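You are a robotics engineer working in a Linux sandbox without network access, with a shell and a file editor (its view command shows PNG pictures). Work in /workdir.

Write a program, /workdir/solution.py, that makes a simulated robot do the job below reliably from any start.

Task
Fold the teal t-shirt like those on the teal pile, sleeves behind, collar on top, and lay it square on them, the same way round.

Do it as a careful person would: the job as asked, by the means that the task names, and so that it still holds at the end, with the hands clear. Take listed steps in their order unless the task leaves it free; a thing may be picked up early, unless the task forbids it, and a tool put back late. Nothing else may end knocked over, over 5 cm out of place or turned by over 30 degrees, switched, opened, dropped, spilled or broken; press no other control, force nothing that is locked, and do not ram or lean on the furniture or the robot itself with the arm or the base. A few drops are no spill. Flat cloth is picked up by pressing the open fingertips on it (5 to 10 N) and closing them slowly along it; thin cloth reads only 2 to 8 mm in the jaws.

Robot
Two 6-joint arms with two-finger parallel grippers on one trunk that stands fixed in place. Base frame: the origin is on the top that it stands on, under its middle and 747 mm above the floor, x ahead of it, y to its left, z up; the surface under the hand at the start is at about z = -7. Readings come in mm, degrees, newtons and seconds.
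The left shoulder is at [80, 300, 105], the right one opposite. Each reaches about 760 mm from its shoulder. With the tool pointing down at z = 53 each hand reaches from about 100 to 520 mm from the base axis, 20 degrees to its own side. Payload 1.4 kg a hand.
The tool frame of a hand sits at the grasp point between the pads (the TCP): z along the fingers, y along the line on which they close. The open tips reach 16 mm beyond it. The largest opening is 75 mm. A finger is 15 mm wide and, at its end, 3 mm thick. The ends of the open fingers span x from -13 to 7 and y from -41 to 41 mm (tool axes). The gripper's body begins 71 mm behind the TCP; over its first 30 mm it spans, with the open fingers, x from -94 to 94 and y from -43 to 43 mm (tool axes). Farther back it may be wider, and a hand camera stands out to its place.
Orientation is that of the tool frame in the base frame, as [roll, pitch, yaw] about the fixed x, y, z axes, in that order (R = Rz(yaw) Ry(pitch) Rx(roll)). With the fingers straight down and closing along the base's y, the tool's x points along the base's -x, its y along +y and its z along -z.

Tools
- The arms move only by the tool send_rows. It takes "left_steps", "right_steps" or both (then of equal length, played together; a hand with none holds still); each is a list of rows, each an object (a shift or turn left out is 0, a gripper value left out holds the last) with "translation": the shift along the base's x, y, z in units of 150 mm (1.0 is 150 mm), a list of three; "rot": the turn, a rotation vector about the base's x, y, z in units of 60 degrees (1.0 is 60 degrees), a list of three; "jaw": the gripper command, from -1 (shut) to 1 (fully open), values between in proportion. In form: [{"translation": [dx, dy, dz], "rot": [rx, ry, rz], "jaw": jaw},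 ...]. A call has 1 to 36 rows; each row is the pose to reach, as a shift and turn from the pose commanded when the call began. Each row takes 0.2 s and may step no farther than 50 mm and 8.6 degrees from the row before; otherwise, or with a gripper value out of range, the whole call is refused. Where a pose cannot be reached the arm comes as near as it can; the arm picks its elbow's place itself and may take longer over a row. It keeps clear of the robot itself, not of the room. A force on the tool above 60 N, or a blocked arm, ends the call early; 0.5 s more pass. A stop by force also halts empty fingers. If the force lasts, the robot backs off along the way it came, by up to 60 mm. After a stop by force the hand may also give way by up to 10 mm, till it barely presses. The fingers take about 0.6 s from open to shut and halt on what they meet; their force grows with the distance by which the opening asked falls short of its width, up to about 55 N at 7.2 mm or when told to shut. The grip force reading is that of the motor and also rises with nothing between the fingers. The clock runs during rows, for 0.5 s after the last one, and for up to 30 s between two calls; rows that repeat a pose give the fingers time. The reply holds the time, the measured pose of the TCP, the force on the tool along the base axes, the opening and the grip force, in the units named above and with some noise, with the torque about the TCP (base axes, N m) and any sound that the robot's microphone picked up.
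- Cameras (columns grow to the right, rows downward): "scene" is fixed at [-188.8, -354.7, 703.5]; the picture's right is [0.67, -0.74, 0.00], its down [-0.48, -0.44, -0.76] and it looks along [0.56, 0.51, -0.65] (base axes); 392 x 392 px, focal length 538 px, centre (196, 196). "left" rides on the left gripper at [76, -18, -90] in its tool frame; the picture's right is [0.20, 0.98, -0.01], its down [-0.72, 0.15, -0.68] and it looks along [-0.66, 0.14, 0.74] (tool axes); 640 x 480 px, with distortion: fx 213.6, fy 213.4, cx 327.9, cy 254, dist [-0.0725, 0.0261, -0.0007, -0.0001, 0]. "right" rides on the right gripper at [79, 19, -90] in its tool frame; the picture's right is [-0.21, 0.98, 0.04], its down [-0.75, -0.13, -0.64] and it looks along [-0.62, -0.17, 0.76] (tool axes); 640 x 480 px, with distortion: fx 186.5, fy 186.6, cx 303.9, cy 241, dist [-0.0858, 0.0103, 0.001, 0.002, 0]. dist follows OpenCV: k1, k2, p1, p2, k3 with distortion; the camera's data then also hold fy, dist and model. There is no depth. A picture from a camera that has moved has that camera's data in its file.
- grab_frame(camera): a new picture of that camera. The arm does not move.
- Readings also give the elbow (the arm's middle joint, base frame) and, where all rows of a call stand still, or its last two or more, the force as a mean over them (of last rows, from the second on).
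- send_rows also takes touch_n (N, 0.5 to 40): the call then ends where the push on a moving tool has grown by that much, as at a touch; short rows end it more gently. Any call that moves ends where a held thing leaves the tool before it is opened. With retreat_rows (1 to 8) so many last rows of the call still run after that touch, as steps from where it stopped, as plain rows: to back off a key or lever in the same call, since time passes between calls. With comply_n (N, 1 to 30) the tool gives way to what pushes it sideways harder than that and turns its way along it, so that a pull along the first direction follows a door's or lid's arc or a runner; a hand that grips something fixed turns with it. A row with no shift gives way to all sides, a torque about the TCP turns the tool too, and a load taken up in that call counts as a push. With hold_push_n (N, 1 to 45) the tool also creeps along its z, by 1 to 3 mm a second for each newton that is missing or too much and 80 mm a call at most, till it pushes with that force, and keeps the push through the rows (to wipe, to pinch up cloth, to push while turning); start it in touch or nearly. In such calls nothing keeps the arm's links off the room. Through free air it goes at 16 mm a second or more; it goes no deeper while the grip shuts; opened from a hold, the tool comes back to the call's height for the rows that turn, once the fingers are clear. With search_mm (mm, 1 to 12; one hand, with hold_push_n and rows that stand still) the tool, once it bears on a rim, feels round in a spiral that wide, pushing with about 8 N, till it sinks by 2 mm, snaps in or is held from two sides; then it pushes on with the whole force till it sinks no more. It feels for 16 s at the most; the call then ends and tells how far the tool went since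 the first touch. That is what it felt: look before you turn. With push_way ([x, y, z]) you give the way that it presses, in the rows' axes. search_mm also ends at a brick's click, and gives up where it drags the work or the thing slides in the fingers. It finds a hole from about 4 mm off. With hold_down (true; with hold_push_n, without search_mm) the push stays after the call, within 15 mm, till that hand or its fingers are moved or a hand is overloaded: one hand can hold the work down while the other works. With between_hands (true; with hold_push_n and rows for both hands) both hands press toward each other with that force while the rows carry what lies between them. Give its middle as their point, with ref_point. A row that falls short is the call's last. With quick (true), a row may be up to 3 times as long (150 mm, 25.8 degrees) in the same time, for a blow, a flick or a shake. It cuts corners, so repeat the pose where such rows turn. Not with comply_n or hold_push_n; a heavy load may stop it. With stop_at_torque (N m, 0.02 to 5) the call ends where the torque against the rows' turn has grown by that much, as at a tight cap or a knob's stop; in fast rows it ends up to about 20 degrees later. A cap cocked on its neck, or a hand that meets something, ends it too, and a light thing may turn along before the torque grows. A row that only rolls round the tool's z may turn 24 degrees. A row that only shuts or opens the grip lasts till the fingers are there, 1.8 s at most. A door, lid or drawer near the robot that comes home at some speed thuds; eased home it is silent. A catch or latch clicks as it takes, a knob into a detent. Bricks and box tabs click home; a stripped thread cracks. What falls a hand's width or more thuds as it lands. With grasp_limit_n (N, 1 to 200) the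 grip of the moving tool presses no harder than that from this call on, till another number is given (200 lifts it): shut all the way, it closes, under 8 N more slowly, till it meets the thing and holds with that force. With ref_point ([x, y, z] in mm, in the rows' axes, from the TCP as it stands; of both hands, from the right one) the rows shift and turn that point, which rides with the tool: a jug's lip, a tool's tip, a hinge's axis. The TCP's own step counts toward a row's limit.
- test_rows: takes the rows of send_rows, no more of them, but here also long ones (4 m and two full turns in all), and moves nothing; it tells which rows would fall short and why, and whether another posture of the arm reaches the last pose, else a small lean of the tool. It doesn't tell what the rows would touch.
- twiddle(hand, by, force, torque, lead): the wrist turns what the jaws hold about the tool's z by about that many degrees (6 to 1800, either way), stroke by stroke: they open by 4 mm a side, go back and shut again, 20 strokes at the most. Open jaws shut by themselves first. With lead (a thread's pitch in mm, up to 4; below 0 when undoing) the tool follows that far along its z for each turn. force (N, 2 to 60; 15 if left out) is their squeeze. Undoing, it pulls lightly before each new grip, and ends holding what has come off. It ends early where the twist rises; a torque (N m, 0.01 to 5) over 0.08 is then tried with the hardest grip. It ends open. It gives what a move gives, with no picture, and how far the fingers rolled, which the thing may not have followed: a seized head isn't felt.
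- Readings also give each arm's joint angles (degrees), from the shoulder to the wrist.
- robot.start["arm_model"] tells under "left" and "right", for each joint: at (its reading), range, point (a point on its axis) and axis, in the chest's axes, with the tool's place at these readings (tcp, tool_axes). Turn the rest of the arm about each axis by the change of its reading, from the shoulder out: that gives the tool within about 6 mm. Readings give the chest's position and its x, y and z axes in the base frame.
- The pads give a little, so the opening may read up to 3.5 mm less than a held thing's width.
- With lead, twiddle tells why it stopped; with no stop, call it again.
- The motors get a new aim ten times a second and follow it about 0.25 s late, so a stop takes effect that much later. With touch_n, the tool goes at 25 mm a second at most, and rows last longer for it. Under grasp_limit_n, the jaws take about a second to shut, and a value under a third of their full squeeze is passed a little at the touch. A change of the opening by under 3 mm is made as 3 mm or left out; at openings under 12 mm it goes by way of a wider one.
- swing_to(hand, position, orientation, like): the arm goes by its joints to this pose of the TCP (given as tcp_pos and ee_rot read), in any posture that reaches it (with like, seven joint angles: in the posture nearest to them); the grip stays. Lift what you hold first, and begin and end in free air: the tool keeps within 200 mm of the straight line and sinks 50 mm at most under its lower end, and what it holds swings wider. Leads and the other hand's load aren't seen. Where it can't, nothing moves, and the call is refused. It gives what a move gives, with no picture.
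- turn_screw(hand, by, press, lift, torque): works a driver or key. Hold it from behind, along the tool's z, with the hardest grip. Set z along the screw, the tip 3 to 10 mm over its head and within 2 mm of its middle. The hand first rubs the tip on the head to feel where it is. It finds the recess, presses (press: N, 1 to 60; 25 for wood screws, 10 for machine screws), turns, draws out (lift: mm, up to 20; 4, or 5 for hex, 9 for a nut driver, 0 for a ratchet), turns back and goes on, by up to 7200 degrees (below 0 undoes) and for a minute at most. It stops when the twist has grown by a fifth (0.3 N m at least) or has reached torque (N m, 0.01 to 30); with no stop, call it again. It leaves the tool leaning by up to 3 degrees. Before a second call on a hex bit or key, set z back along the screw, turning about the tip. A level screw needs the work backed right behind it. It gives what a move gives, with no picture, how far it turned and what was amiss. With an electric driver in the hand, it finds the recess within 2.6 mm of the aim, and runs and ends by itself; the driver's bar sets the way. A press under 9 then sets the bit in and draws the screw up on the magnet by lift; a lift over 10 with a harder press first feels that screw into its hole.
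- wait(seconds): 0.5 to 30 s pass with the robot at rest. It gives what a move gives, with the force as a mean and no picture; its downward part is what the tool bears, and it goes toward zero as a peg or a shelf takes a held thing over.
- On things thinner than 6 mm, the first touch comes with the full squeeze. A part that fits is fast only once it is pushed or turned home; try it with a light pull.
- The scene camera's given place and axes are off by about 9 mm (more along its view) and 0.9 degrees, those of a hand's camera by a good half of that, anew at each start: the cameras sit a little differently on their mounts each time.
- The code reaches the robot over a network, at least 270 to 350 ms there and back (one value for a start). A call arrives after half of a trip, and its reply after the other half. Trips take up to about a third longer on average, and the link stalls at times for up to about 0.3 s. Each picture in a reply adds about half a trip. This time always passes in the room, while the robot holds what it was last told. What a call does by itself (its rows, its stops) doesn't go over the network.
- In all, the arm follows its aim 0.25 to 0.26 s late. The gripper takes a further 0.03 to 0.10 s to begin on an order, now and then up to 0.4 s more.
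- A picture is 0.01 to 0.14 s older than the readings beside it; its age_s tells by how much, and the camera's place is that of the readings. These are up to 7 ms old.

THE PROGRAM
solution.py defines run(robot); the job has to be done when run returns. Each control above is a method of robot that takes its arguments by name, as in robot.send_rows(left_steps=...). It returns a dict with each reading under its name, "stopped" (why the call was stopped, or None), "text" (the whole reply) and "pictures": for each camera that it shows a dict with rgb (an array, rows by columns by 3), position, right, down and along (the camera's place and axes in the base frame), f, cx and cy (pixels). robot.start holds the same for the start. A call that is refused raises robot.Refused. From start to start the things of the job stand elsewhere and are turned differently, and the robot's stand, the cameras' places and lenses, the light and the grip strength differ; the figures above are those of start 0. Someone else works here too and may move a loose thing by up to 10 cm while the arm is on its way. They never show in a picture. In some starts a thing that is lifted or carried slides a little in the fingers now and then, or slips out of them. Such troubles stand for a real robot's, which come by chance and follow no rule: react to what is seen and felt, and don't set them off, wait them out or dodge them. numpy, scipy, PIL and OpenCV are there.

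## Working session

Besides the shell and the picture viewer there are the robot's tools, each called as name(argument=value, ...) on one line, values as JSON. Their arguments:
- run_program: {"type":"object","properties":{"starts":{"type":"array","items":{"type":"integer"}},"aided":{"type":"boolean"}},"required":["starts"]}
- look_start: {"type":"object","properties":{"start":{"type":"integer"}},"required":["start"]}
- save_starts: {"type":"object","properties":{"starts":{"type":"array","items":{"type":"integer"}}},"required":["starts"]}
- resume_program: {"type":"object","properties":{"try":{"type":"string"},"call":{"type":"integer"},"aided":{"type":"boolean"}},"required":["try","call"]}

Start 0 reads:
clock: 0.0
left_tcp_pos: [396.8, 293.2, 112.5]
left_ee_rot: [-179.3, -0.8, -179.6]
left_contact_force: [0.7, 0.7, 1.0]
left_ft_torque: [0.0, -0.03, 0.02]
left_finger_gap: 75.0
left_grasp_force: 0.0
left_joint angles: [0.7, 25.2, 0.0, 76.7, 78.9, 89.3, 1.1]
left_elbow: [192.1, 298.0, 343.8]
right_tcp_pos: [397.7, -292.6, 121.2]
right_ee_rot: [179.2, -1.3, 179.6]
right_contact_force: [-0.1, 0.7, -0.2]
right_ft_torque: [0.02, 0.0, -0.05]
right_finger_gap: 75.0
right_grasp_force: 0.0
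right_joint angles: [0.7, 25.9, 0.0, 73.7, 81.6, 89.1, 1.1]
right_elbow: [195.0, -298.1, 341.9]
chest position: [0.0, -0.1, 105.0]
chest axes: [[1.0, 0.0, 0.0], [0.0, 1.0, 0.0], [0.0, 0.0, 1.0]]
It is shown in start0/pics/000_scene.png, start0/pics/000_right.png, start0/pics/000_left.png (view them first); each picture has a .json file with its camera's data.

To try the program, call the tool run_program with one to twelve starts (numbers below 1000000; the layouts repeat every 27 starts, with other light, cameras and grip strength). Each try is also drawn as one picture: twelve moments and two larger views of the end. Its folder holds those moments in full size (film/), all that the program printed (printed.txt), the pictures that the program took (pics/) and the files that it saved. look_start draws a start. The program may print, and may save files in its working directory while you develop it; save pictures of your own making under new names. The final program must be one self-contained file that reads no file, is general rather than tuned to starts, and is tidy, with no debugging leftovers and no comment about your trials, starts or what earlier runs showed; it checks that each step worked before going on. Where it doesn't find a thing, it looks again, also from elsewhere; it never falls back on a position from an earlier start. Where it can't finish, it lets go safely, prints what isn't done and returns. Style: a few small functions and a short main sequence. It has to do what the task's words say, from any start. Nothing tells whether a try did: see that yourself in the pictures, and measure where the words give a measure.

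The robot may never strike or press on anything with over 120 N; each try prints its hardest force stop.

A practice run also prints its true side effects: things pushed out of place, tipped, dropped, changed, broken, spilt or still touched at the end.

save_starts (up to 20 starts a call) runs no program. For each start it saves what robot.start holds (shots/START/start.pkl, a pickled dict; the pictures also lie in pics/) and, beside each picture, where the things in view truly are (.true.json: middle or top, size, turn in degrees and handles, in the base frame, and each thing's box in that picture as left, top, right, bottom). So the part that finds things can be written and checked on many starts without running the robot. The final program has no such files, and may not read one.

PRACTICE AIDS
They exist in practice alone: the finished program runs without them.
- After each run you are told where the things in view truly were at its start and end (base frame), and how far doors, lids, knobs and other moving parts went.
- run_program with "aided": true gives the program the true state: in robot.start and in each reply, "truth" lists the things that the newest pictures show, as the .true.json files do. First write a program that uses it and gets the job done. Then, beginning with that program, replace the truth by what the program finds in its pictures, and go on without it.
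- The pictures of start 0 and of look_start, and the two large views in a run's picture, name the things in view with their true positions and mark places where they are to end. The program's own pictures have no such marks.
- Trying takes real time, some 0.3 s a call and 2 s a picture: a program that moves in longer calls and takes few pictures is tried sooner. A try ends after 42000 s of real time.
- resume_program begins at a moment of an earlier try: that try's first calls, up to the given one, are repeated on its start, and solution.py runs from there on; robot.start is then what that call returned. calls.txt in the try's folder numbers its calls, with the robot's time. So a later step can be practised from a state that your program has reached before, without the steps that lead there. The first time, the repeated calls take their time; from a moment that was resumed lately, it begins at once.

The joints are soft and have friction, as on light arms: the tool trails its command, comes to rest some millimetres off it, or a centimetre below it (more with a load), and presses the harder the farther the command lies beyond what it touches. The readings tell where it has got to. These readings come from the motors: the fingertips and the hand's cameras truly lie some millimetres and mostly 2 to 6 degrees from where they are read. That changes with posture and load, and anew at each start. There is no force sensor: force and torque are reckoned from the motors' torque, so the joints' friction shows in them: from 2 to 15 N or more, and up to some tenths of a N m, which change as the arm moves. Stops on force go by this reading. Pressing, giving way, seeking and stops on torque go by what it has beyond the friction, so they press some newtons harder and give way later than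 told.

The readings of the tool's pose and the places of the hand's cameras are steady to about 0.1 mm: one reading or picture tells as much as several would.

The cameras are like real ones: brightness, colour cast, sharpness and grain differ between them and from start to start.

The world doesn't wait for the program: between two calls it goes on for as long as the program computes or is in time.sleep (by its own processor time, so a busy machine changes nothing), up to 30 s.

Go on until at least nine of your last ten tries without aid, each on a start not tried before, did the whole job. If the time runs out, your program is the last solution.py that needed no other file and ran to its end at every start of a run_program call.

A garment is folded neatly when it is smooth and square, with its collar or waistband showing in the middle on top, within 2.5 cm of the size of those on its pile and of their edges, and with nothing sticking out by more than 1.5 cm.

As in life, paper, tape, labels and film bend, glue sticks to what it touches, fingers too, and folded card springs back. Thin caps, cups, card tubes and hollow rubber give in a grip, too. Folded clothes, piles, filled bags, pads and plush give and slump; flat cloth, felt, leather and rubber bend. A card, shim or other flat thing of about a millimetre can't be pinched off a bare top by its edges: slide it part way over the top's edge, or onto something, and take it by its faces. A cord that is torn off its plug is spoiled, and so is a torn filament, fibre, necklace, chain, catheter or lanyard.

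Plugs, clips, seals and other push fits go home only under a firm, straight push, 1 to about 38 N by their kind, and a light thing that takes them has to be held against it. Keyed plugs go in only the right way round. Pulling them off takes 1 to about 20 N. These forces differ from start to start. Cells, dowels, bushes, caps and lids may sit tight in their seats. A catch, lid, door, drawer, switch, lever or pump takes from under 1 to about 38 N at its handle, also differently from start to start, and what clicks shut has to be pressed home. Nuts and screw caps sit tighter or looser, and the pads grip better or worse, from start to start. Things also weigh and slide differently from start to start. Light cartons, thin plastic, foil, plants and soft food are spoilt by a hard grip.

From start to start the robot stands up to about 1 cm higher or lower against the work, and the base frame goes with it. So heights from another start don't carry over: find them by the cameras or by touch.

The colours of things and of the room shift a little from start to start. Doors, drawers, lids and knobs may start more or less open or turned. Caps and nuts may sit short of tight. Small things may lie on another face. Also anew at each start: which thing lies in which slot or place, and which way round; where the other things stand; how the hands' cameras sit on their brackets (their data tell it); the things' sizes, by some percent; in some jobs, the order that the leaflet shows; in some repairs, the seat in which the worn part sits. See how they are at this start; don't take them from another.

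```bash
cd /workdir; ls -laR . | head -50; cat start0/pics/*.json; nproc; free -g; python3 -c "import cv2, numpy, scipy; print(cv2.__version__, numpy.__version__, scipy.__version__)"
```

```text
.:
total 16
drwxr-xr-x  4 agent agent 4096 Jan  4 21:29 .
drwxr-xr-x 22 root  root  4096 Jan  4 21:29 ..
drwxr-xr-x  2 agent agent 4096 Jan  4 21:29 pics
drwxr-xr-x  3 agent agent 4096 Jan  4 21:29 start0

./pics:
total 8
drwxr-xr-x 2 agent agent 4096 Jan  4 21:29 .
drwxr-xr-x 4 agent agent 4096 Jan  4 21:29 ..

./start0:
total 12
drwxr-xr-x 3 agent agent 4096 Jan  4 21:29 .
drwxr-xr-x 4 agent agent 4096 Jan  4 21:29 ..
drwxr-xr-x 2 agent agent 4096 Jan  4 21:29 pics

./start0/pics:
total 1136
drwxr-xr-x 2 agent agent   4096 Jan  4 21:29 .
drwxr-xr-x 3 agent agent   4096 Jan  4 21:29 ..
-rw-r--r-- 1 agent agent    272 Jan  1  1970 000_left.json
-rw-r--r-- 1 agent agent 448589 Jan  1  1970 000_left.png
-rw-r--r-- 1 agent agent    273 Jan  1  1970 000_right.json
-rw-r--r-- 1 agent agent 437002 Jan  1  1970 000_right.png
-rw-r--r-- 1 agent agent    195 Jan  1  1970 000_scene.json
-rw-r--r-- 1 agent agent 252004 Jan  1  1970 000_scene.png
{"position": [322.0, 275.8, 204.3], "right": [-0.2084, 0.9781, -0.0041], "down": [0.731, 0.1586, 0.6637], "along": [0.6498, 0.1354, -0.748], "f": 213.6, "cx": 327.9, "cy": 254.0, "fy": 213.4, "dist": [-0.0725, 0.0261, -0.0007, -0.0001, 0], "model": "radial", "age_s": 0.1}{"position": [321.5, -275.8, 213.1], "right": [0.2147, 0.9761, -0.0334], "down": [0.7667, -0.1472, 0.625], "along": [0.6051, -0.1598, -0.7799], "f": 186.5, "cx": 303.9, "cy": 241.0, "fy": 186.6, "dist": [-0.0858, 0.0103, 0.001, 0.002, 0], "model": "radial", "age_s": 0.069}{"position": [-188.8, -354.7, 703.5], "right": [0.6721, -0.7405, 0.0], "down": [-0.4845, -0.4398, -0.7562], "along":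 [0.56, 0.5083, -0.6543], "f": 538.5, "cx": 196.0, "cy": 196.0, "age_s": 0.085}2
               total        used        free      shared  buff/cache   available
Mem:               3           0           3           0           0           3
Swap:              0           0           0
4.12.0 2.3.5 1.16.1
```

View /workdir/start0/pics/000_scene.png

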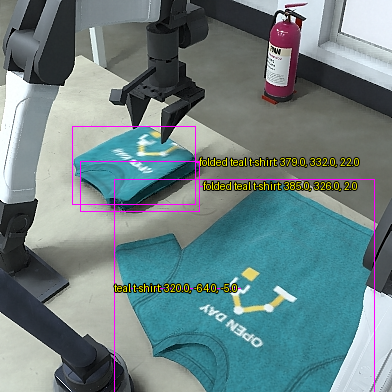

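View /workdir/start0/pics/000_left.png

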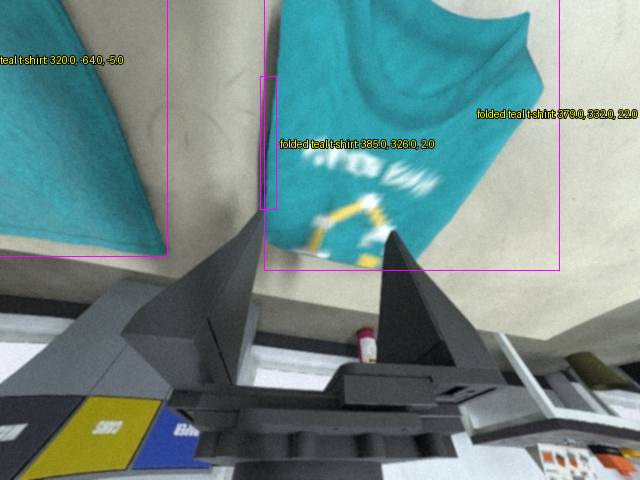

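View /workdir/start0/pics/000_right.png

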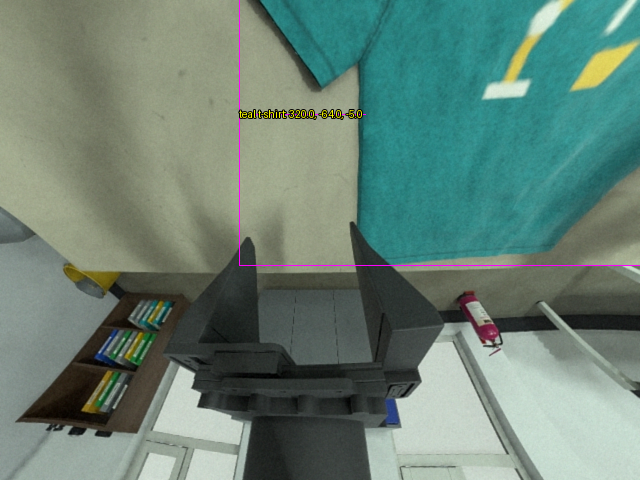

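save_starts(starts=[0,1,2,3,4,5,6,7,8,9,10,11,12,13])

```text
shots/0: start.pkl, pics/000_scene.true.json, pics/000_right.true.json, pics/000_left.true.json
shots/1: start.pkl, pics/000_scene.true.json, pics/000_right.true.json, pics/000_left.true.json
shots/2: start.pkl, pics/000_scene.true.json, pics/000_right.true.json, pics/000_left.true.json
shots/3: start.pkl, pics/000_scene.true.json, pics/000_right.true.json, pics/000_left.true.json
shots/4: start.pkl, pics/000_scene.true.json, pics/000_right.true.json, pics/000_left.true.json
shots/5: start.pkl, pics/000_scene.true.json, pics/000_right.true.json, pics/000_left.true.json
shots/6: start.pkl, pics/000_scene.true.json, pics/000_right.true.json, pics/000_left.true.json
shots/7: start.pkl, pics/000_scene.true.json, pics/000_right.true.json, pics/000_left.true.json
shots/8: start.pkl, pics/000_scene.true.json, pics/000_right.true.json, pics/000_left.true.json
shots/9: start.pkl, pics/000_scene.true.json, pics/000_right.true.json, pics/000_left.true.json
shots/10: start.pkl, pics/000_scene.true.json, pics/000_right.true.json, pics/000_left.true.json
shots/11: start.pkl, pics/000_scene.true.json, pics/000_right.true.json, pics/000_left.true.json
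shots/12: start.pkl, pics/000_scene.true.json, pics/000_right.true.json, pics/000_left.true.json
shots/13: start.pkl, pics/000_scene.true.json, pics/000_right.true.json, pics/000_left.true.json
```

look_start(start=1)

```text
clock: 0.0
left_tcp_pos: [398.1, 292.1, 110.5]
left_ee_rot: [-179.1, -0.7, -179.6]
left_contact_force: [-0.1, -0.3, -0.4]
left_ft_torque: [0.01, -0.01, 0.01]
left_finger_gap: 75.1
left_grasp_force: 0.1
left_joint angles: [0.7, 25.3, 0.0, 77.0, 78.4, 89.1, 1.1]
left_elbow: [193.0, 298.0, 343.9]
right_tcp_pos: [396.6, -294.0, 124.9]
right_ee_rot: [179.4, -1.4, 179.5]
right_contact_force: [0.1, -0.2, 1.2]
right_ft_torque: [0.0, 0.01, -0.02]
right_finger_gap: 75.1
right_grasp_force: 0.1
right_joint angles: [0.6, 25.9, 0.0, 73.0, 82.5, 89.4, 1.1]
right_elbow: [194.8, -299.1, 343.1]
chest position: [-0.0, 0.1, 104.9]
chest axes: [[1.0, 0.0, 0.0], [0.0, 1.0, 0.0], [0.0, 0.0, 1.0]]
pictures: runs/002_start1/pics/000_scene.png, runs/002_start1/pics/000_right.png, runs/002_start1/pics/000_left.png
```

```bash
cd /workdir; cat shots/0/pics/000_scene.true.json; echo; python3 -c "
import pickle,pprint
s=pickle.load(open('shots/0/start.pkl','rb'))
for k,v in s.items():
    if k!='pictures': print(k); pprint.pprint(v,width=200)
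    else:
        for c,p in v.items(): print(c,{a:(b if a!='rgb' else b.shape) for a,b in p.items()})
"
python3 - <<'E'
import json
for i in range(14):
    print(i)
    t=json.load(open(f'/workdir/shots/{i}/pics/000_scene.true.json'))
    print('  ',t)
E
```

```text
{"time_s": 0.0, "things": [{"name": "teal t-shirt", "centre": [320.0, -64.0, -5.0], "corners": [[548.0, 107.0, -5.0], [201.0, 186.0, -5.0], [210.0, -318.0, -5.0], [555.0, -226.0, -6.0]], "top_z": 1.0, "own_corners": [[555.0, -226.0, -6.0], [548.0, 107.0, -5.0], [201.0, 186.0, -5.0], [210.0, -318.0, -5.0]], "lies_open": 1.0, "neck": [117.0, -68.0, -6.0], "box": [114, 179, 374, 392]}, {"name": "folded teal t-shirt", "centre": [379.0, 332.0, 22.0], "corners": [[498.0, 394.0, 24.0], [298.0, 432.0, 27.0], [283.0, 247.0, 29.0], [487.0, 255.0, 25.0]], "top_z": 33.0, "box": [72, 126, 195, 204]}, {"name": "folded teal t-shirt", "centre": [385.0, 326.0, 2.0], "corners": [[309.0, 429.0, 9.0], [286.0, 245.0, 10.0], [489.0, 244.0, 6.0], [506.0, 382.0, 5.0]], "top_z": 12.0, "box": [80, 161, 199, 211]}]}
stopped
None
text
('clock: 0.0\n'
 'left_tcp_pos: [396.8, 293.2, 112.5]\n'
 'left_ee_rot: [-179.3, -0.8, -179.6]\n'
 'left_contact_force: [0.7, 0.7, 1.0]\n'
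 'left_ft_torque: [0.0, -0.03, 0.02]\n'
 'left_finger_gap: 75.0\n'
 'left_grasp_force: 0.0\n'
 'left_joint angles: [0.7, 25.2, 0.0, 76.7, 78.9, 89.3, 1.1]\n'
 'left_elbow: [192.1, 298.0, 343.8]\n'
 'right_tcp_pos: [397.7, -292.6, 121.2]\n'
 'right_ee_rot: [179.2, -1.3, 179.6]\n'
 'right_contact_force: [-0.1, 0.7, -0.2]\n'
 'right_ft_torque: [0.02, 0.0, -0.05]\n'
 'right_finger_gap: 75.0\n'
 'right_grasp_force: 0.0\n'
 'right_joint angles: [0.7, 25.9, 0.0, 73.7, 81.6, 89.1, 1.1]\n'
 'right_elbow: [195.0, -298.1, 341.9]\n'
 'chest position: [0.0, -0.1, 105.0]\n'
 'chest axes: [[1.0, 0.0, 0.0], [0.0, 1.0, 0.0], [0.0, 0.0, 1.0]]')
clock
0.0
left_tcp_pos
[396.8, 293.2, 112.5]
left_ee_rot
[-179.3, -0.8, -179.6]
left_contact_force
[0.7, 0.7, 1.0]
left_ft_torque
[0.0, -0.03, 0.02]
left_finger_gap
75.0
left_grasp_force
0.0
left_joint angles
[0.7, 25.2, 0.0, 76.7, 78.9, 89.3, 1.1]
left_elbow
[192.1, 298.0, 343.8]
right_tcp_pos
[397.7, -292.6, 121.2]
right_ee_rot
[179.2, -1.3, 179.6]
right_contact_force
[-0.1, 0.7, -0.2]
right_ft_torque
[0.02, 0.0, -0.05]
right_finger_gap
75.0
right_grasp_force
0.0
right_joint angles
[0.7, 25.9, 0.0, 73.7, 81.6, 89.1, 1.1]
right_elbow
[195.0, -298.1, 341.9]
chest position
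[0.0, -0.1, 105.0]
chest axes
[[1.0, 0.0, 0.0], [0.0, 1.0, 0.0], [0.0, 0.0, 1.0]]
scene {'position': array([-188.8, -354.7,  703.5]), 'right': array([ 0.6721, -0.7405,  0.    ]), 'down': array([-0.4845, -0.4398, -0.7562]), 'along': array([ 0.56  ,  0.5083, -0.6543]), 'f': 538.5, 'cx': 196.0, 'cy': 196.0, 'age_s': 0.085, 'rgb': (392, 392, 3)}
right {'position': array([ 321.5, -275.8,  213.1]), 'right': array([ 0.2147,  0.9761, -0.0334]), 'down': array([ 0.7667, -0.1472,  0.625 ]), 'along': array([ 0.6051, -0.1598, -0.7799]), 'f': 186.5, 'cx': 303.9, 'cy': 241.0, 'fy': 186.6, 'dist': array([-0.0858,  0.0103,  0.001 ,  0.002 ,  0.    ]), 'model': 'radial', 'age_s': 0.069, 'rgb': (480, 640, 3)}
left {'position': array([322. , 275.8, 204.3]), 'right': array([-0.2084,  0.9781, -0.0041]), 'down': array([0.731 , 0.1586, 0.6637]), 'along': array([ 0.6498,  0.1354, -0.748 ]), 'f': 213.6, 'cx': 327.9, 'cy': 254.0, 'fy': 213.4, 'dist': array([-0.0725,  0.0261, -0.0007, -0.0001,  0.    ]), 'model': 'radial', 'age_s': 0.1, 'rgb': (480, 640, 3)}
arm_model
{'left': {'at': [0.68, 25.19, 0.0, 76.71, 78.93, 89.28, 1.09],
          'axis': [[0.0, 0.0, -1.0], [0.0119, 0.9999, 0.0], [0.0, 0.0, 0.0], [0.0119, 0.9999, 0.0], [0.0119, 0.9999, 0.0], [0.9998, -0.0119, -0.0144], [0.0145, 0.0124, 0.9998]],
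          'point': [[60.0, 300.0, -40.9], [80.0, 299.7, 0.0], [80.0, 299.7, 0.0], [192.4, 298.4, 238.9], [444.4, 295.4, 247.1], [482.9, 295.0, 172.6], [442.9, 295.0, 137.9]],
          'range': [[-148.0, 173.0], [-88.0, 118.0], [0.0, 0.0], [2.0, 175.0], [-88.0, 88.0], [2.0, 178.0], [-118.0, 118.0]],
          'slides': [False, False, False, False, False, False, False],
          'tcp': [397.0, 293.1, 7.5],
          'tool_axes': [[-0.9999, -0.0072, 0.0146], [-0.0074, 0.9999, -0.0123], [-0.0145, -0.0124, -0.9998]]},
 'right': {'at': [0.67, 25.93, 0.0, 73.75, 81.62, 89.13, 1.06],
           'axis': [[0.0, 0.0, 1.0], [-0.0117, 0.9999, 0.0], [0.0, 0.0, 0.0], [-0.0117, 0.9999, 0.0], [-0.0117, 0.9999, 0.0], [-0.9997, -0.0117, 0.0226], [-0.0228, 0.0148, -0.9996]],
           'point': [[60.0, -300.0, -40.9], [80.0, -299.7, 0.0], [80.0, -299.7, 0.0], [195.4, -298.4, 237.5], [447.0, -295.4, 255.4], [484.8, -295.0, 180.6], [444.5, -295.0, 146.2]],
           'range': [[-148.0, 173.0], [-88.0, 118.0], [0.0, 0.0], [2.0, 175.0], [-88.0, 88.0], [2.0, 178.0], [-118.0, 118.0]],
           'slides': [False, False, False, False, False, False, False],
           'tcp': [397.6, -292.7, 16.2],
           'tool_axes': [[-0.9997, 0.0067, 0.0229], [0.0071, 0.9999, 0.0147], [-0.0228, 0.0148, -0.9996]]}}
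0
   {'time_s': 0.0, 'things': [{'name': 'teal t-shirt', 'centre': [320.0, -64.0, -5.0], 'corners': [[548.0, 107.0, -5.0], [201.0, 186.0, -5.0], [210.0, -318.0, -5.0], [555.0, -226.0, -6.0]], 'top_z': 1.0, 'own_corners': [[555.0, -226.0, -6.0], [548.0, 107.0, -5.0], [201.0, 186.0, -5.0], [210.0, -318.0, -5.0]], 'lies_open': 1.0, 'neck': [117.0, -68.0, -6.0], 'box': [114, 179, 374, 392]}, {'name': 'folded teal t-shirt', 'centre': [379.0, 332.0, 22.0], 'corners': [[498.0, 394.0, 24.0], [298.0, 432.0, 27.0], [283.0, 247.0, 29.0], [487.0, 255.0, 25.0]], 'top_z': 33.0, 'box': [72, 126, 195, 204]}, {'name': 'folded teal t-shirt', 'centre': [385.0, 326.0, 2.0], 'corners': [[309.0, 429.0, 9.0], [286.0, 245.0, 10.0], [489.0, 244.0, 6.0], [506.0, 382.0, 5.0]], 'top_z': 12.0, 'box': [80, 161, 199, 211]}]}
1
   {'time_s': 0.0, 'things': [{'name': 'teal t-shirt', 'centre': [304.0, -23.0, 1.0], 'corners': [[527.0, 156.0, 1.0], [177.0, 223.0, 1.0], [203.0, -280.0, 1.0], [544.0, -177.0, 1.0]], 'top_z': 8.0, 'own_corners': [[544.0, -177.0, 1.0], [527.0, 156.0, 1.0], [177.0, 223.0, 1.0], [203.0, -280.0, 1.0]], 'lies_open': 1.0, 'neck': [102.0, -33.0, 1.0], 'box': [118, 179, 351, 392]}, {'name': 'folded teal t-shirt', 'centre': [391.0, 409.0, 29.0], 'corners': [[322.0, 519.0, 34.0], [286.0, 336.0, 35.0], [489.0, 321.0, 31.0], [516.0, 457.0, 30.0]], 'top_z': 39.0, 'box': [104, 109, 216, 170]}, {'name': 'folded teal t-shirt', 'centre': [396.0, 403.0, 9.0], 'corners': [[332.0, 514.0, 15.0], [288.0, 334.0, 16.0], [489.0, 310.0, 12.0], [523.0, 445.0, 11.0]], 'top_z': 19.0, 'box': [109, 144, 219, 178]}]}
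2
   {'time_s': 0.0, 'things': [{'name': 'teal t-shirt', 'centre': [339.0, -9.0, -6.0], 'corners': [[579.0, 146.0, -6.0], [237.0, 249.0, -5.0], [212.0, -255.0, -5.0], [562.0, -186.0, -6.0]], 'top_z': 0.0, 'own_corners': [[562.0, -186.0, -6.0], [579.0, 146.0, -6.0], [237.0, 249.0, -5.0], [212.0, -255.0, -5.0]], 'lies_open': 1.0, 'neck': [137.0, 1.0, -6.0], 'box': [63, 192, 332, 392]}, {'name': 'folded teal t-shirt', 'centre': [423.0, 336.0, 22.0], 'corners': [[545.0, 395.0, 24.0], [344.0, 439.0, 26.0], [324.0, 252.0, 28.0], [530.0, 255.0, 24.0]], 'top_z': 33.0, 'box': [0, 287, 98, 392]}, {'name': 'folded teal t-shirt', 'centre': [429.0, 329.0, 2.0], 'corners': [[359.0, 431.0, 9.0], [331.0, 254.0, -8.0], [528.0, 247.0, 5.0], [548.0, 381.0, 4.0]], 'top_z': 12.0, 'box': [52, 362, 95, 392]}]}
3
   {'time_s': 0.0, 'things': [{'name': 'teal t-shirt', 'centre': [359.0, 56.0, 1.0], 'corners': [[556.0, 263.0, 1.0], [200.0, 283.0, 2.0], [294.0, -213.0, 2.0], [618.0, -64.0, 1.0]], 'top_z': 8.0, 'own_corners': [[618.0, -64.0, 1.0], [556.0, 263.0, 1.0], [200.0, 283.0, 2.0], [294.0, -213.0, 2.0]], 'lies_open': 1.0, 'neck': [160.0, 18.0, 1.0], 'box': [114, 115, 365, 334]}, {'name': 'folded teal t-shirt', 'centre': [419.0, 488.0, 29.0], 'corners': [[491.0, 602.0, 31.0], [299.0, 535.0, 34.0], [379.0, 367.0, 36.0], [551.0, 476.0, 31.0]], 'top_z': 39.0, 'box': [167, 22, 251, 85]}, {'name': 'folded teal t-shirt', 'centre': [427.0, 486.0, 9.0], 'corners': [[504.0, 595.0, 11.0], [310.0, 537.0, 16.0], [382.0, 367.0, 17.0], [558.0, 467.0, 12.0]], 'top_z': 19.0, 'box': [172, 61, 225, 91]}]}
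4
   {'time_s': 0.0, 'things': [{'name': 'teal t-shirt', 'centre': [314.0, -7.0, -2.0], 'corners': [[528.0, 181.0, -2.0], [176.0, 232.0, -2.0], [225.0, -270.0, -2.0], [561.0, -150.0, -3.0]], 'top_z': 5.0, 'own_corners': [[561.0, -150.0, -3.0], [528.0, 181.0, -2.0], [176.0, 232.0, -2.0], [225.0, -270.0, -2.0]], 'lies_open': 1.0, 'neck': [112.0, -27.0, -3.0], 'box': [124, 163, 314, 328]}, {'name': 'folded teal t-shirt', 'centre': [319.0, 423.0, 25.0], 'corners': [[238.0, 524.0, 30.0], [223.0, 338.0, 32.0], [427.0, 346.0, 28.0], [439.0, 485.0, 27.0]], 'top_z': 36.0, 'box': [1, 285, 123, 392]}, {'name': 'folded teal t-shirt', 'centre': [325.0, 417.0, 5.0], 'corners': [[249.0, 520.0, 12.0], [226.0, 337.0, 13.0], [429.0, 335.0, 9.0], [446.0, 473.0, 8.0]], 'top_z': 15.0, 'box': [70, 288, 124, 392]}]}
5
   {'time_s': 0.0, 'things': [{'name': 'teal t-shirt', 'centre': [296.0, 12.0, 1.0], 'corners': [[377.0, 281.0, 0.0], [162.0, 187.0, 0.0], [62.0, -132.0, 1.0], [388.0, -260.0, 0.0]], 'top_z': 16.0, 'own_corners': [[388.0, -260.0, 0.0], [364.0, 16.0, 14.0], [365.0, 281.0, -1.0], [59.0, -120.0, 0.0]], 'lies_open': 0.96, 'neck': [142.0, 134.0, 0.0], 'box': [22, 204, 313, 392]}, {'name': 'folded teal t-shirt', 'centre': [593.0, 213.0, 28.0], 'corners': [[609.0, 342.0, 32.0], [464.0, 223.0, 34.0], [614.0, 81.0, 30.0], [722.0, 171.0, 29.0]], 'top_z': 38.0}, {'name': 'folded teal t-shirt', 'centre': [593.0, 205.0, 8.0], 'corners': [[614.0, 327.0, 14.0], [470.0, 219.0, -2.0], [606.0, 77.0, 11.0], [714.0, 159.0, 10.0]], 'top_z': 18.0}]}
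6
   {'time_s': 0.0, 'things': [{'name': 'teal t-shirt', 'centre': [316.0, 39.0, -6.0], 'corners': [[490.0, 265.0, -6.0], [134.0, 248.0, -5.0], [279.0, -235.0, -5.0], [586.0, -54.0, -6.0]], 'top_z': 0.0, 'own_corners': [[586.0, -54.0, -6.0], [490.0, 265.0, -6.0], [134.0, 248.0, -5.0], [279.0, -235.0, -5.0]], 'lies_open': 1.0, 'neck': [122.0, -19.0, -6.0], 'box': [35, 161, 282, 373]}, {'name': 'folded teal t-shirt', 'centre': [367.0, 472.0, 22.0], 'corners': [[474.0, 554.0, 24.0], [270.0, 557.0, 27.0], [287.0, 372.0, 29.0], [487.0, 415.0, 24.0]], 'top_z': 33.0, 'box': [36, 101, 139, 162]}, {'name': 'folded teal t-shirt', 'centre': [374.0, 467.0, 2.0], 'corners': [[484.0, 544.0, 4.0], [281.0, 556.0, 9.0], [290.0, 371.0, 10.0], [490.0, 405.0, 5.0]], 'top_z': 12.0, 'box': [42, 130, 140, 169]}]}
7
   {'time_s': 0.0, 'things': [{'name': 'teal t-shirt', 'centre': [301.0, -50.0, 2.0], 'corners': [[199.0, 208.0, 2.0], [174.0, -296.0, 2.0], [524.0, -228.0, 1.0], [541.0, 105.0, 2.0]], 'top_z': 8.0, 'own_corners': [[524.0, -228.0, 1.0], [541.0, 105.0, 2.0], [199.0, 208.0, 2.0], [174.0, -296.0, 2.0]], 'lies_open': 1.0, 'neck': [99.0, -39.0, 1.0], 'box': [0, 208, 234, 392]}, {'name': 'folded teal t-shirt', 'centre': [398.0, 363.0, 29.0], 'corners': [[492.0, 459.0, 31.0], [290.0, 432.0, 34.0], [334.0, 252.0, 36.0], [525.0, 324.0, 31.0]], 'top_z': 40.0, 'box': [281, 237, 392, 351]}, {'name': 'folded teal t-shirt', 'centre': [405.0, 359.0, 9.0], 'corners': [[503.0, 451.0, 11.0], [301.0, 433.0, 16.0], [337.0, 251.0, 17.0], [530.0, 314.0, 12.0]], 'top_z': 19.0, 'box': [280, 268, 392, 363]}]}
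8
   {'time_s': 0.0, 'things': [{'name': 'teal t-shirt', 'centre': [317.0, 21.0, -4.0], 'corners': [[518.0, 223.0, -4.0], [163.0, 251.0, -3.0], [245.0, -247.0, -3.0], [573.0, -106.0, -5.0]], 'top_z': 3.0, 'own_corners': [[573.0, -106.0, -5.0], [518.0, 223.0, -4.0], [163.0, 251.0, -3.0], [245.0, -247.0, -3.0]], 'lies_open': 1.0, 'neck': [117.0, -12.0, -5.0], 'box': [64, 221, 388, 392]}, {'name': 'folded teal t-shirt', 'centre': [429.0, 405.0, 24.0], 'corners': [[336.0, 494.0, 29.0], [345.0, 308.0, 30.0], [546.0, 342.0, 26.0], [539.0, 481.0, 25.0]], 'top_z': 34.0, 'box': [0, 297, 48, 392]}, {'name': 'folded teal t-shirt', 'centre': [435.0, 399.0, 4.0], 'corners': [[347.0, 492.0, 10.0], [348.0, 307.0, 11.0], [549.0, 331.0, 7.0], [549.0, 471.0, 6.0]], 'top_z': 14.0, 'box': [3, 301, 50, 392]}]}
9
   {'time_s': 0.0, 'things': [{'name': 'teal t-shirt', 'centre': [392.0, -12.0, -2.0], 'corners': [[607.0, 175.0, -2.0], [254.0, 229.0, -1.0], [301.0, -273.0, -1.0], [638.0, -156.0, -2.0]], 'top_z': 5.0, 'own_corners': [[638.0, -156.0, -2.0], [607.0, 175.0, -2.0], [254.0, 229.0, -1.0], [301.0, -273.0, -1.0]], 'lies_open': 1.0, 'neck': [190.0, -30.0, -2.0], 'box': [92, 202, 309, 336]}, {'name': 'folded teal t-shirt', 'centre': [357.0, 432.0, 26.0], 'corners': [[380.0, 564.0, 28.0], [229.0, 428.0, 31.0], [368.0, 304.0, 33.0], [484.0, 472.0, 28.0]], 'top_z': 36.0, 'box': [0, 311, 110, 391]}, {'name': 'folded teal t-shirt', 'centre': [366.0, 433.0, 6.0], 'corners': [[394.0, 564.0, 8.0], [238.0, 434.0, 12.0], [371.0, 305.0, 13.0], [494.0, 466.0, 9.0]], 'top_z': 16.0, 'box': [0, 333, 109, 392]}]}
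10
   {'time_s': 0.0, 'things': [{'name': 'teal t-shirt', 'centre': [323.0, -27.0, -1.0], 'corners': [[529.0, 171.0, -1.0], [174.0, 207.0, 0.0], [247.0, -292.0, -1.0], [576.0, -159.0, -1.0]], 'top_z': 6.0, 'own_corners': [[576.0, -159.0, -1.0], [529.0, 171.0, -1.0], [174.0, 207.0, 0.0], [247.0, -292.0, -1.0]], 'lies_open': 1.0, 'neck': [123.0, -56.0, -1.0], 'box': [121, 197, 344, 392]}, {'name': 'folded teal t-shirt', 'centre': [394.0, 439.0, 27.0], 'corners': [[331.0, 552.0, 32.0], [285.0, 372.0, 33.0], [487.0, 345.0, 29.0], [522.0, 480.0, 28.0]], 'top_z': 37.0, 'box': [106, 123, 215, 180]}, {'name': 'folded teal t-shirt', 'centre': [398.0, 432.0, 7.0], 'corners': [[342.0, 547.0, 13.0], [287.0, 370.0, 14.0], [487.0, 334.0, 10.0], [528.0, 467.0, 9.0]], 'top_z': 17.0, 'box': [111, 154, 217, 187]}]}
11
   {'time_s': 0.0, 'things': [{'name': 'teal t-shirt', 'centre': [323.0, -125.0, 1.0], 'corners': [[548.0, 51.0, 1.0], [200.0, 123.0, 1.0], [218.0, -381.0, 1.0], [561.0, -282.0, 0.0]], 'top_z': 9.0, 'own_corners': [[561.0, -282.0, 0.0], [548.0, 51.0, 1.0], [200.0, 123.0, 1.0], [218.0, -381.0, 1.0]], 'lies_open': 1.0, 'neck': [121.0, -132.0, 0.0], 'box': [78, 141, 333, 320]}, {'name': 'folded teal t-shirt', 'centre': [418.0, 244.0, 28.0], 'corners': [[520.0, 331.0, 30.0], [317.0, 323.0, 33.0], [344.0, 139.0, 35.0], [541.0, 193.0, 31.0]], 'top_z': 39.0, 'box': [0, 275, 147, 392]}, {'name': 'folded teal t-shirt', 'centre': [425.0, 239.0, 8.0], 'corners': [[531.0, 321.0, 11.0], [328.0, 322.0, 15.0], [347.0, 138.0, 16.0], [545.0, 183.0, 12.0]], 'top_z': 18.0, 'box': [13, 318, 145, 392]}]}
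12
   {'time_s': 0.0, 'things': [{'name': 'teal t-shirt', 'centre': [345.0, -71.0, -2.0], 'corners': [[567.0, 111.0, -3.0], [200.0, 144.0, -3.0], [239.0, -321.0, -3.0], [583.0, -222.0, -4.0]], 'top_z': 27.0, 'own_corners': [[583.0, -222.0, -4.0], [567.0, 111.0, -3.0], [193.0, 133.0, -4.0], [239.0, -321.0, -3.0]], 'lies_open': 0.99, 'neck': [149.0, -70.0, -4.0], 'box': [90, 197, 313, 362]}, {'name': 'folded teal t-shirt', 'centre': [397.0, 334.0, 25.0], 'corners': [[492.0, 429.0, 26.0], [290.0, 406.0, 30.0], [331.0, 225.0, 31.0], [523.0, 293.0, 27.0]], 'top_z': 35.0, 'box': [50, 162, 143, 217]}, {'name': 'folded teal t-shirt', 'centre': [404.0, 330.0, 5.0], 'corners': [[503.0, 420.0, 7.0], [301.0, 406.0, 11.0], [334.0, 224.0, 12.0], [528.0, 283.0, 8.0]], 'top_z': 15.0, 'box': [54, 179, 147, 223]}]}
13
   {'time_s': 0.0, 'things': [{'name': 'teal t-shirt', 'centre': [301.0, -10.0, 1.0], 'corners': [[515.0, 175.0, 0.0], [146.0, 168.0, 8.0], [200.0, -266.0, 0.0], [543.0, -157.0, 0.0]], 'top_z': 24.0, 'own_corners': [[543.0, -157.0, 0.0], [515.0, 175.0, 0.0], [187.0, 121.0, 10.0], [200.0, -266.0, 0.0]], 'lies_open': 1.0, 'neck': [103.0, -18.0, 0.0], 'box': [27, 188, 258, 392]}, {'name': 'folded teal t-shirt', 'centre': [395.0, 347.0, 28.0], 'corners': [[310.0, 444.0, 33.0], [303.0, 258.0, 35.0], [506.0, 275.0, 30.0], [512.0, 414.0, 30.0]], 'top_z': 38.0}, {'name': 'folded teal t-shirt', 'centre': [401.0, 341.0, 8.0], 'corners': [[321.0, 442.0, 14.0], [306.0, 257.0, 15.0], [508.0, 264.0, 11.0], [520.0, 403.0, 10.0]], 'top_z': 18.0}]}
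```

```bash
cd /workdir; mkdir -p dev; python3 - <<'E'
import pickle,numpy as np,cv2
ims=[]
for i in range(14):
    s=pickle.load(open(f'shots/{i}/start.pkl','rb'))
    im=s['pictures']['scene']['rgb'][:,:,::-1].copy()
    cv2.putText(im,str(i),(5,25),0,0.9,(0,0,255),2)
    ims.append(im)
ims+= [ims[0]*0]*2
cv2.imwrite('dev/m.png',np.vstack([np.hstack(ims[i*4:i*4+4]) for i in range(4)]))
E
```

```text
(no output)
```

View /workdir/dev/m.png

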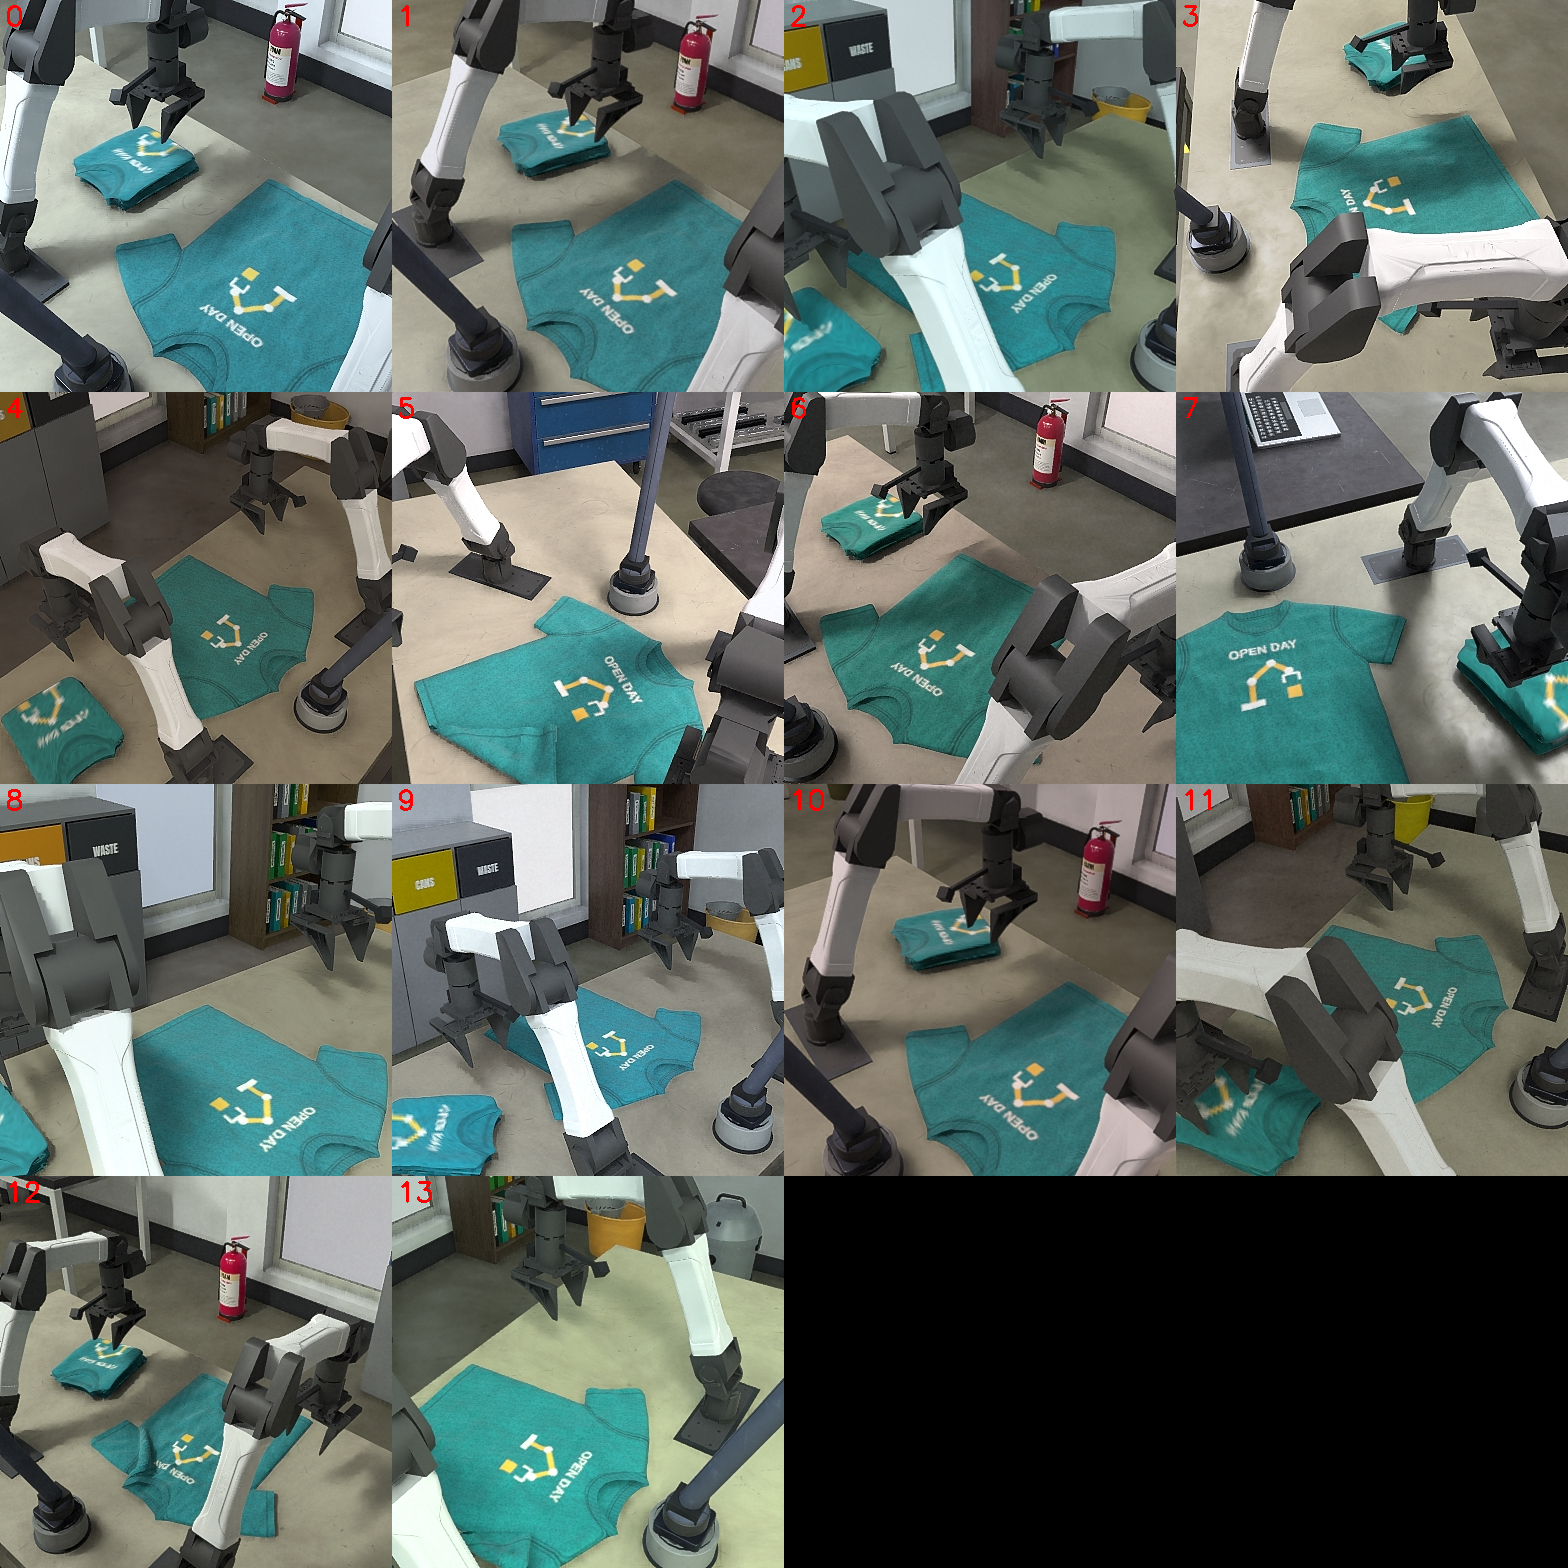

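save_starts(starts=[14,15,16,17,18,19,20,21,22,23,24,25,26,27,32,39,40,59])

```text
shots/14: start.pkl, pics/000_scene.true.json, pics/000_right.true.json, pics/000_left.true.json
shots/15: start.pkl, pics/000_scene.true.json, pics/000_right.true.json, pics/000_left.true.json
shots/16: start.pkl, pics/000_scene.true.json, pics/000_right.true.json, pics/000_left.true.json
shots/17: start.pkl, pics/000_scene.true.json, pics/000_right.true.json, pics/000_left.true.json
shots/18: start.pkl, pics/000_scene.true.json, pics/000_right.true.json, pics/000_left.true.json
shots/19: start.pkl, pics/000_scene.true.json, pics/000_right.true.json, pics/000_left.true.json
shots/20: start.pkl, pics/000_scene.true.json, pics/000_right.true.json, pics/000_left.true.json
shots/21: start.pkl, pics/000_scene.true.json, pics/000_right.true.json, pics/000_left.true.json
shots/22: start.pkl, pics/000_scene.true.json, pics/000_right.true.json, pics/000_left.true.json
shots/23: start.pkl, pics/000_scene.true.json, pics/000_right.true.json, pics/000_left.true.json
shots/24: start.pkl, pics/000_scene.true.json, pics/000_right.true.json, pics/000_left.true.json
shots/25: start.pkl, pics/000_scene.true.json, pics/000_right.true.json, pics/000_left.true.json
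shots/26: start.pkl, pics/000_scene.true.json, pics/000_right.true.json, pics/000_left.true.json
shots/27: start.pkl, pics/000_scene.true.json, pics/000_right.true.json, pics/000_left.true.json
shots/32: start.pkl, pics/000_scene.true.json, pics/000_right.true.json, pics/000_left.true.json
shots/39: start.pkl, pics/000_scene.true.json, pics/000_right.true.json, pics/000_left.true.json
shots/40: start.pkl, pics/000_scene.true.json, pics/000_right.true.json, pics/000_left.true.json
shots/59: start.pkl, pics/000_scene.true.json, pics/000_right.true.json, pics/000_left.true.json
```

```bash
cd /workdir; python3 - <<'E'
import pickle,numpy as np,cv2,json
ims=[]
L=[14, 15, 16, 17, 18, 19, 20, 21, 22, 23, 24, 25, 26, 27, 32, 39, 40, 59]
for i in L:
    s=pickle.load(open(f'shots/{i}/start.pkl','rb'))
    im=s['pictures']['scene']['rgb'][:,:,::-1].copy()
    cv2.putText(im,str(i),(5,25),0,0.9,(0,0,255),2)
    ims.append(im)
ims+= [ims[0]*0]*2
cv2.imwrite('dev/m.png',np.vstack([np.hstack(ims[i*5:i*5+5]) for i in range(4)]))
for i in list(range(14))+L:
    th={}
    for c in ['scene','left','right']:
        for t in json.load(open(f'shots/{i}/pics/000_{c}.true.json'))['things']:
            th[(t['name'],tuple(t.get('centre',t.get('top',[0]))))]=t
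    o=f'{i:3d} '
    for (n,c),t in th.items():
        if n=='teal t-shirt':
            d=np.array(c)-t['neck']; oc=np.array(t['own_corners'])
            o+=f"shirt {c} ang {np.degrees(np.arctan2(d[1],d[0])):.0f} top {t['top_z']-c[2]} open {t['lies_open']} hem {np.linalg.norm(oc[0]-oc[1]):.0f} span {np.linalg.norm(oc[2]-oc[3]):.0f} "
        elif n.startswith('folded'):
            if c[2]>15:o+=f"| pile {c}"
        else: o+=' OTHER '+n
    print(o)
E
```

```text
  0 shirt (320.0, -64.0, -5.0) ang 1 top 6.0 open 1.0 hem 333 span 504 | pile (379.0, 332.0, 22.0)
  1 shirt (304.0, -23.0, 1.0) ang 3 top 7.0 open 1.0 hem 333 span 504 | pile (391.0, 409.0, 29.0)
  2 shirt (339.0, -9.0, -6.0) ang -3 top 6.0 open 1.0 hem 332 span 505 | pile (423.0, 336.0, 22.0)
  3 shirt (359.0, 56.0, 1.0) ang 11 top 7.0 open 1.0 hem 333 span 505 | pile (419.0, 488.0, 29.0)
  4 shirt (314.0, -7.0, -2.0) ang 6 top 7.0 open 1.0 hem 333 span 504 | pile (319.0, 423.0, 25.0)
  5 shirt (296.0, 12.0, 1.0) ang -38 top 15.0 open 0.96 hem 277 span 504 | pile (593.0, 213.0, 28.0)
  6 shirt (316.0, 39.0, -6.0) ang 17 top 6.0 open 1.0 hem 333 span 504 | pile (367.0, 472.0, 22.0)
  7 shirt (301.0, -50.0, 2.0) ang -3 top 6.0 open 1.0 hem 333 span 505 | pile (398.0, 363.0, 29.0)
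  8 shirt (317.0, 21.0, -4.0) ang 9 top 7.0 open 1.0 hem 334 span 505 | pile (429.0, 405.0, 24.0)
  9 shirt (392.0, -12.0, -2.0) ang 5 top 7.0 open 1.0 hem 332 span 504 | pile (357.0, 432.0, 26.0)
 10 shirt (323.0, -27.0, -1.0) ang 8 top 7.0 open 1.0 hem 333 span 504 | pile (394.0, 439.0, 27.0)
 11 shirt (323.0, -125.0, 1.0) ang 2 top 8.0 open 1.0 hem 333 span 504 | pile (418.0, 244.0, 28.0)
 12 shirt (345.0, -71.0, -2.0) ang -0 top 29.0 open 0.99 hem 333 span 456 | pile (397.0, 334.0, 25.0)
 13 shirt (301.0, -10.0, 1.0) ang 2 top 23.0 open 1.0 hem 333 span 387 | pile (395.0, 347.0, 28.0)
 14 shirt (357.0, 45.0, -5.0) ang 11 top 7.0 open 1.0 hem 333 span 504 | pile (386.0, 462.0, 23.0)
 15 shirt (299.0, -16.0, -5.0) ang 6 top 6.0 open 1.0 hem 333 span 505 | pile (392.0, 394.0, 23.0)
 16 shirt (482.0, -331.0, -4.0) ang 58 top 6.0 open 1.0 hem 332 span 504 | pile (253.0, 39.0, 23.0)
 17 shirt (301.0, -37.0, 0.0) ang -2 top 6.0 open 1.0 hem 333 span 504 | pile (463.0, 273.0, 27.0)
 18 shirt (360.0, 69.0, -1.0) ang 5 top 29.0 open 0.99 hem 333 span 416 | pile (466.0, 358.0, 26.0)
 19 shirt (327.0, -19.0, 0.0) ang -0 top 6.0 open 1.0 hem 333 span 504 | pile (375.0, 420.0, 28.0)
 20 shirt (291.0, 18.0, -1.0) ang -3 top 6.0 open 1.0 hem 332 span 504 | pile (338.0, 435.0, 27.0)
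 21 shirt (289.0, -34.0, -4.0) ang 11 top 6.0 open 1.0 hem 333 span 504 | pile (378.0, 401.0, 23.0)
 22 shirt (317.0, 49.0, -5.0) ang 10 top 6.0 open 1.0 hem 332 span 504 | pile (326.0, 431.0, 23.0)
 23 shirt (324.0, -53.0, -4.0) ang -0 top 7.0 open 1.0 hem 333 span 504 | pile (454.0, 400.0, 24.0)
 24 shirt (320.0, -9.0, -6.0) ang -1 top 26.0 open 1.0 hem 332 span 453 | pile (406.0, 356.0, 21.0)
 25 shirt (303.0, 36.0, -3.0) ang 7 top 18.0 open 1.0 hem 253 span 504 | pile (366.0, 373.0, 24.0)
 26 shirt (284.0, -21.0, -1.0) ang 0 top 7.0 open 1.0 hem 333 span 505 | pile (408.0, 431.0, 26.0)
 27 shirt (320.0, -64.0, -5.0) ang 1 top 6.0 open 1.0 hem 333 span 504 | pile (379.0, 332.0, 22.0)
 32 shirt (296.0, 12.0, 1.0) ang -38 top 15.0 open 0.96 hem 277 span 504 | pile (593.0, 213.0, 28.0)
 39 shirt (345.0, -71.0, -2.0) ang -0 top 29.0 open 0.99 hem 333 span 456 | pile (397.0, 334.0, 25.0)
 40 shirt (301.0, -10.0, 1.0) ang 2 top 23.0 open 1.0 hem 333 span 387 | pile (395.0, 347.0, 28.0)
 59 shirt (296.0, 12.0, 1.0) ang -38 top 15.0 open 0.96 hem 277 span 504 | pile (593.0, 213.0, 28.0)
```

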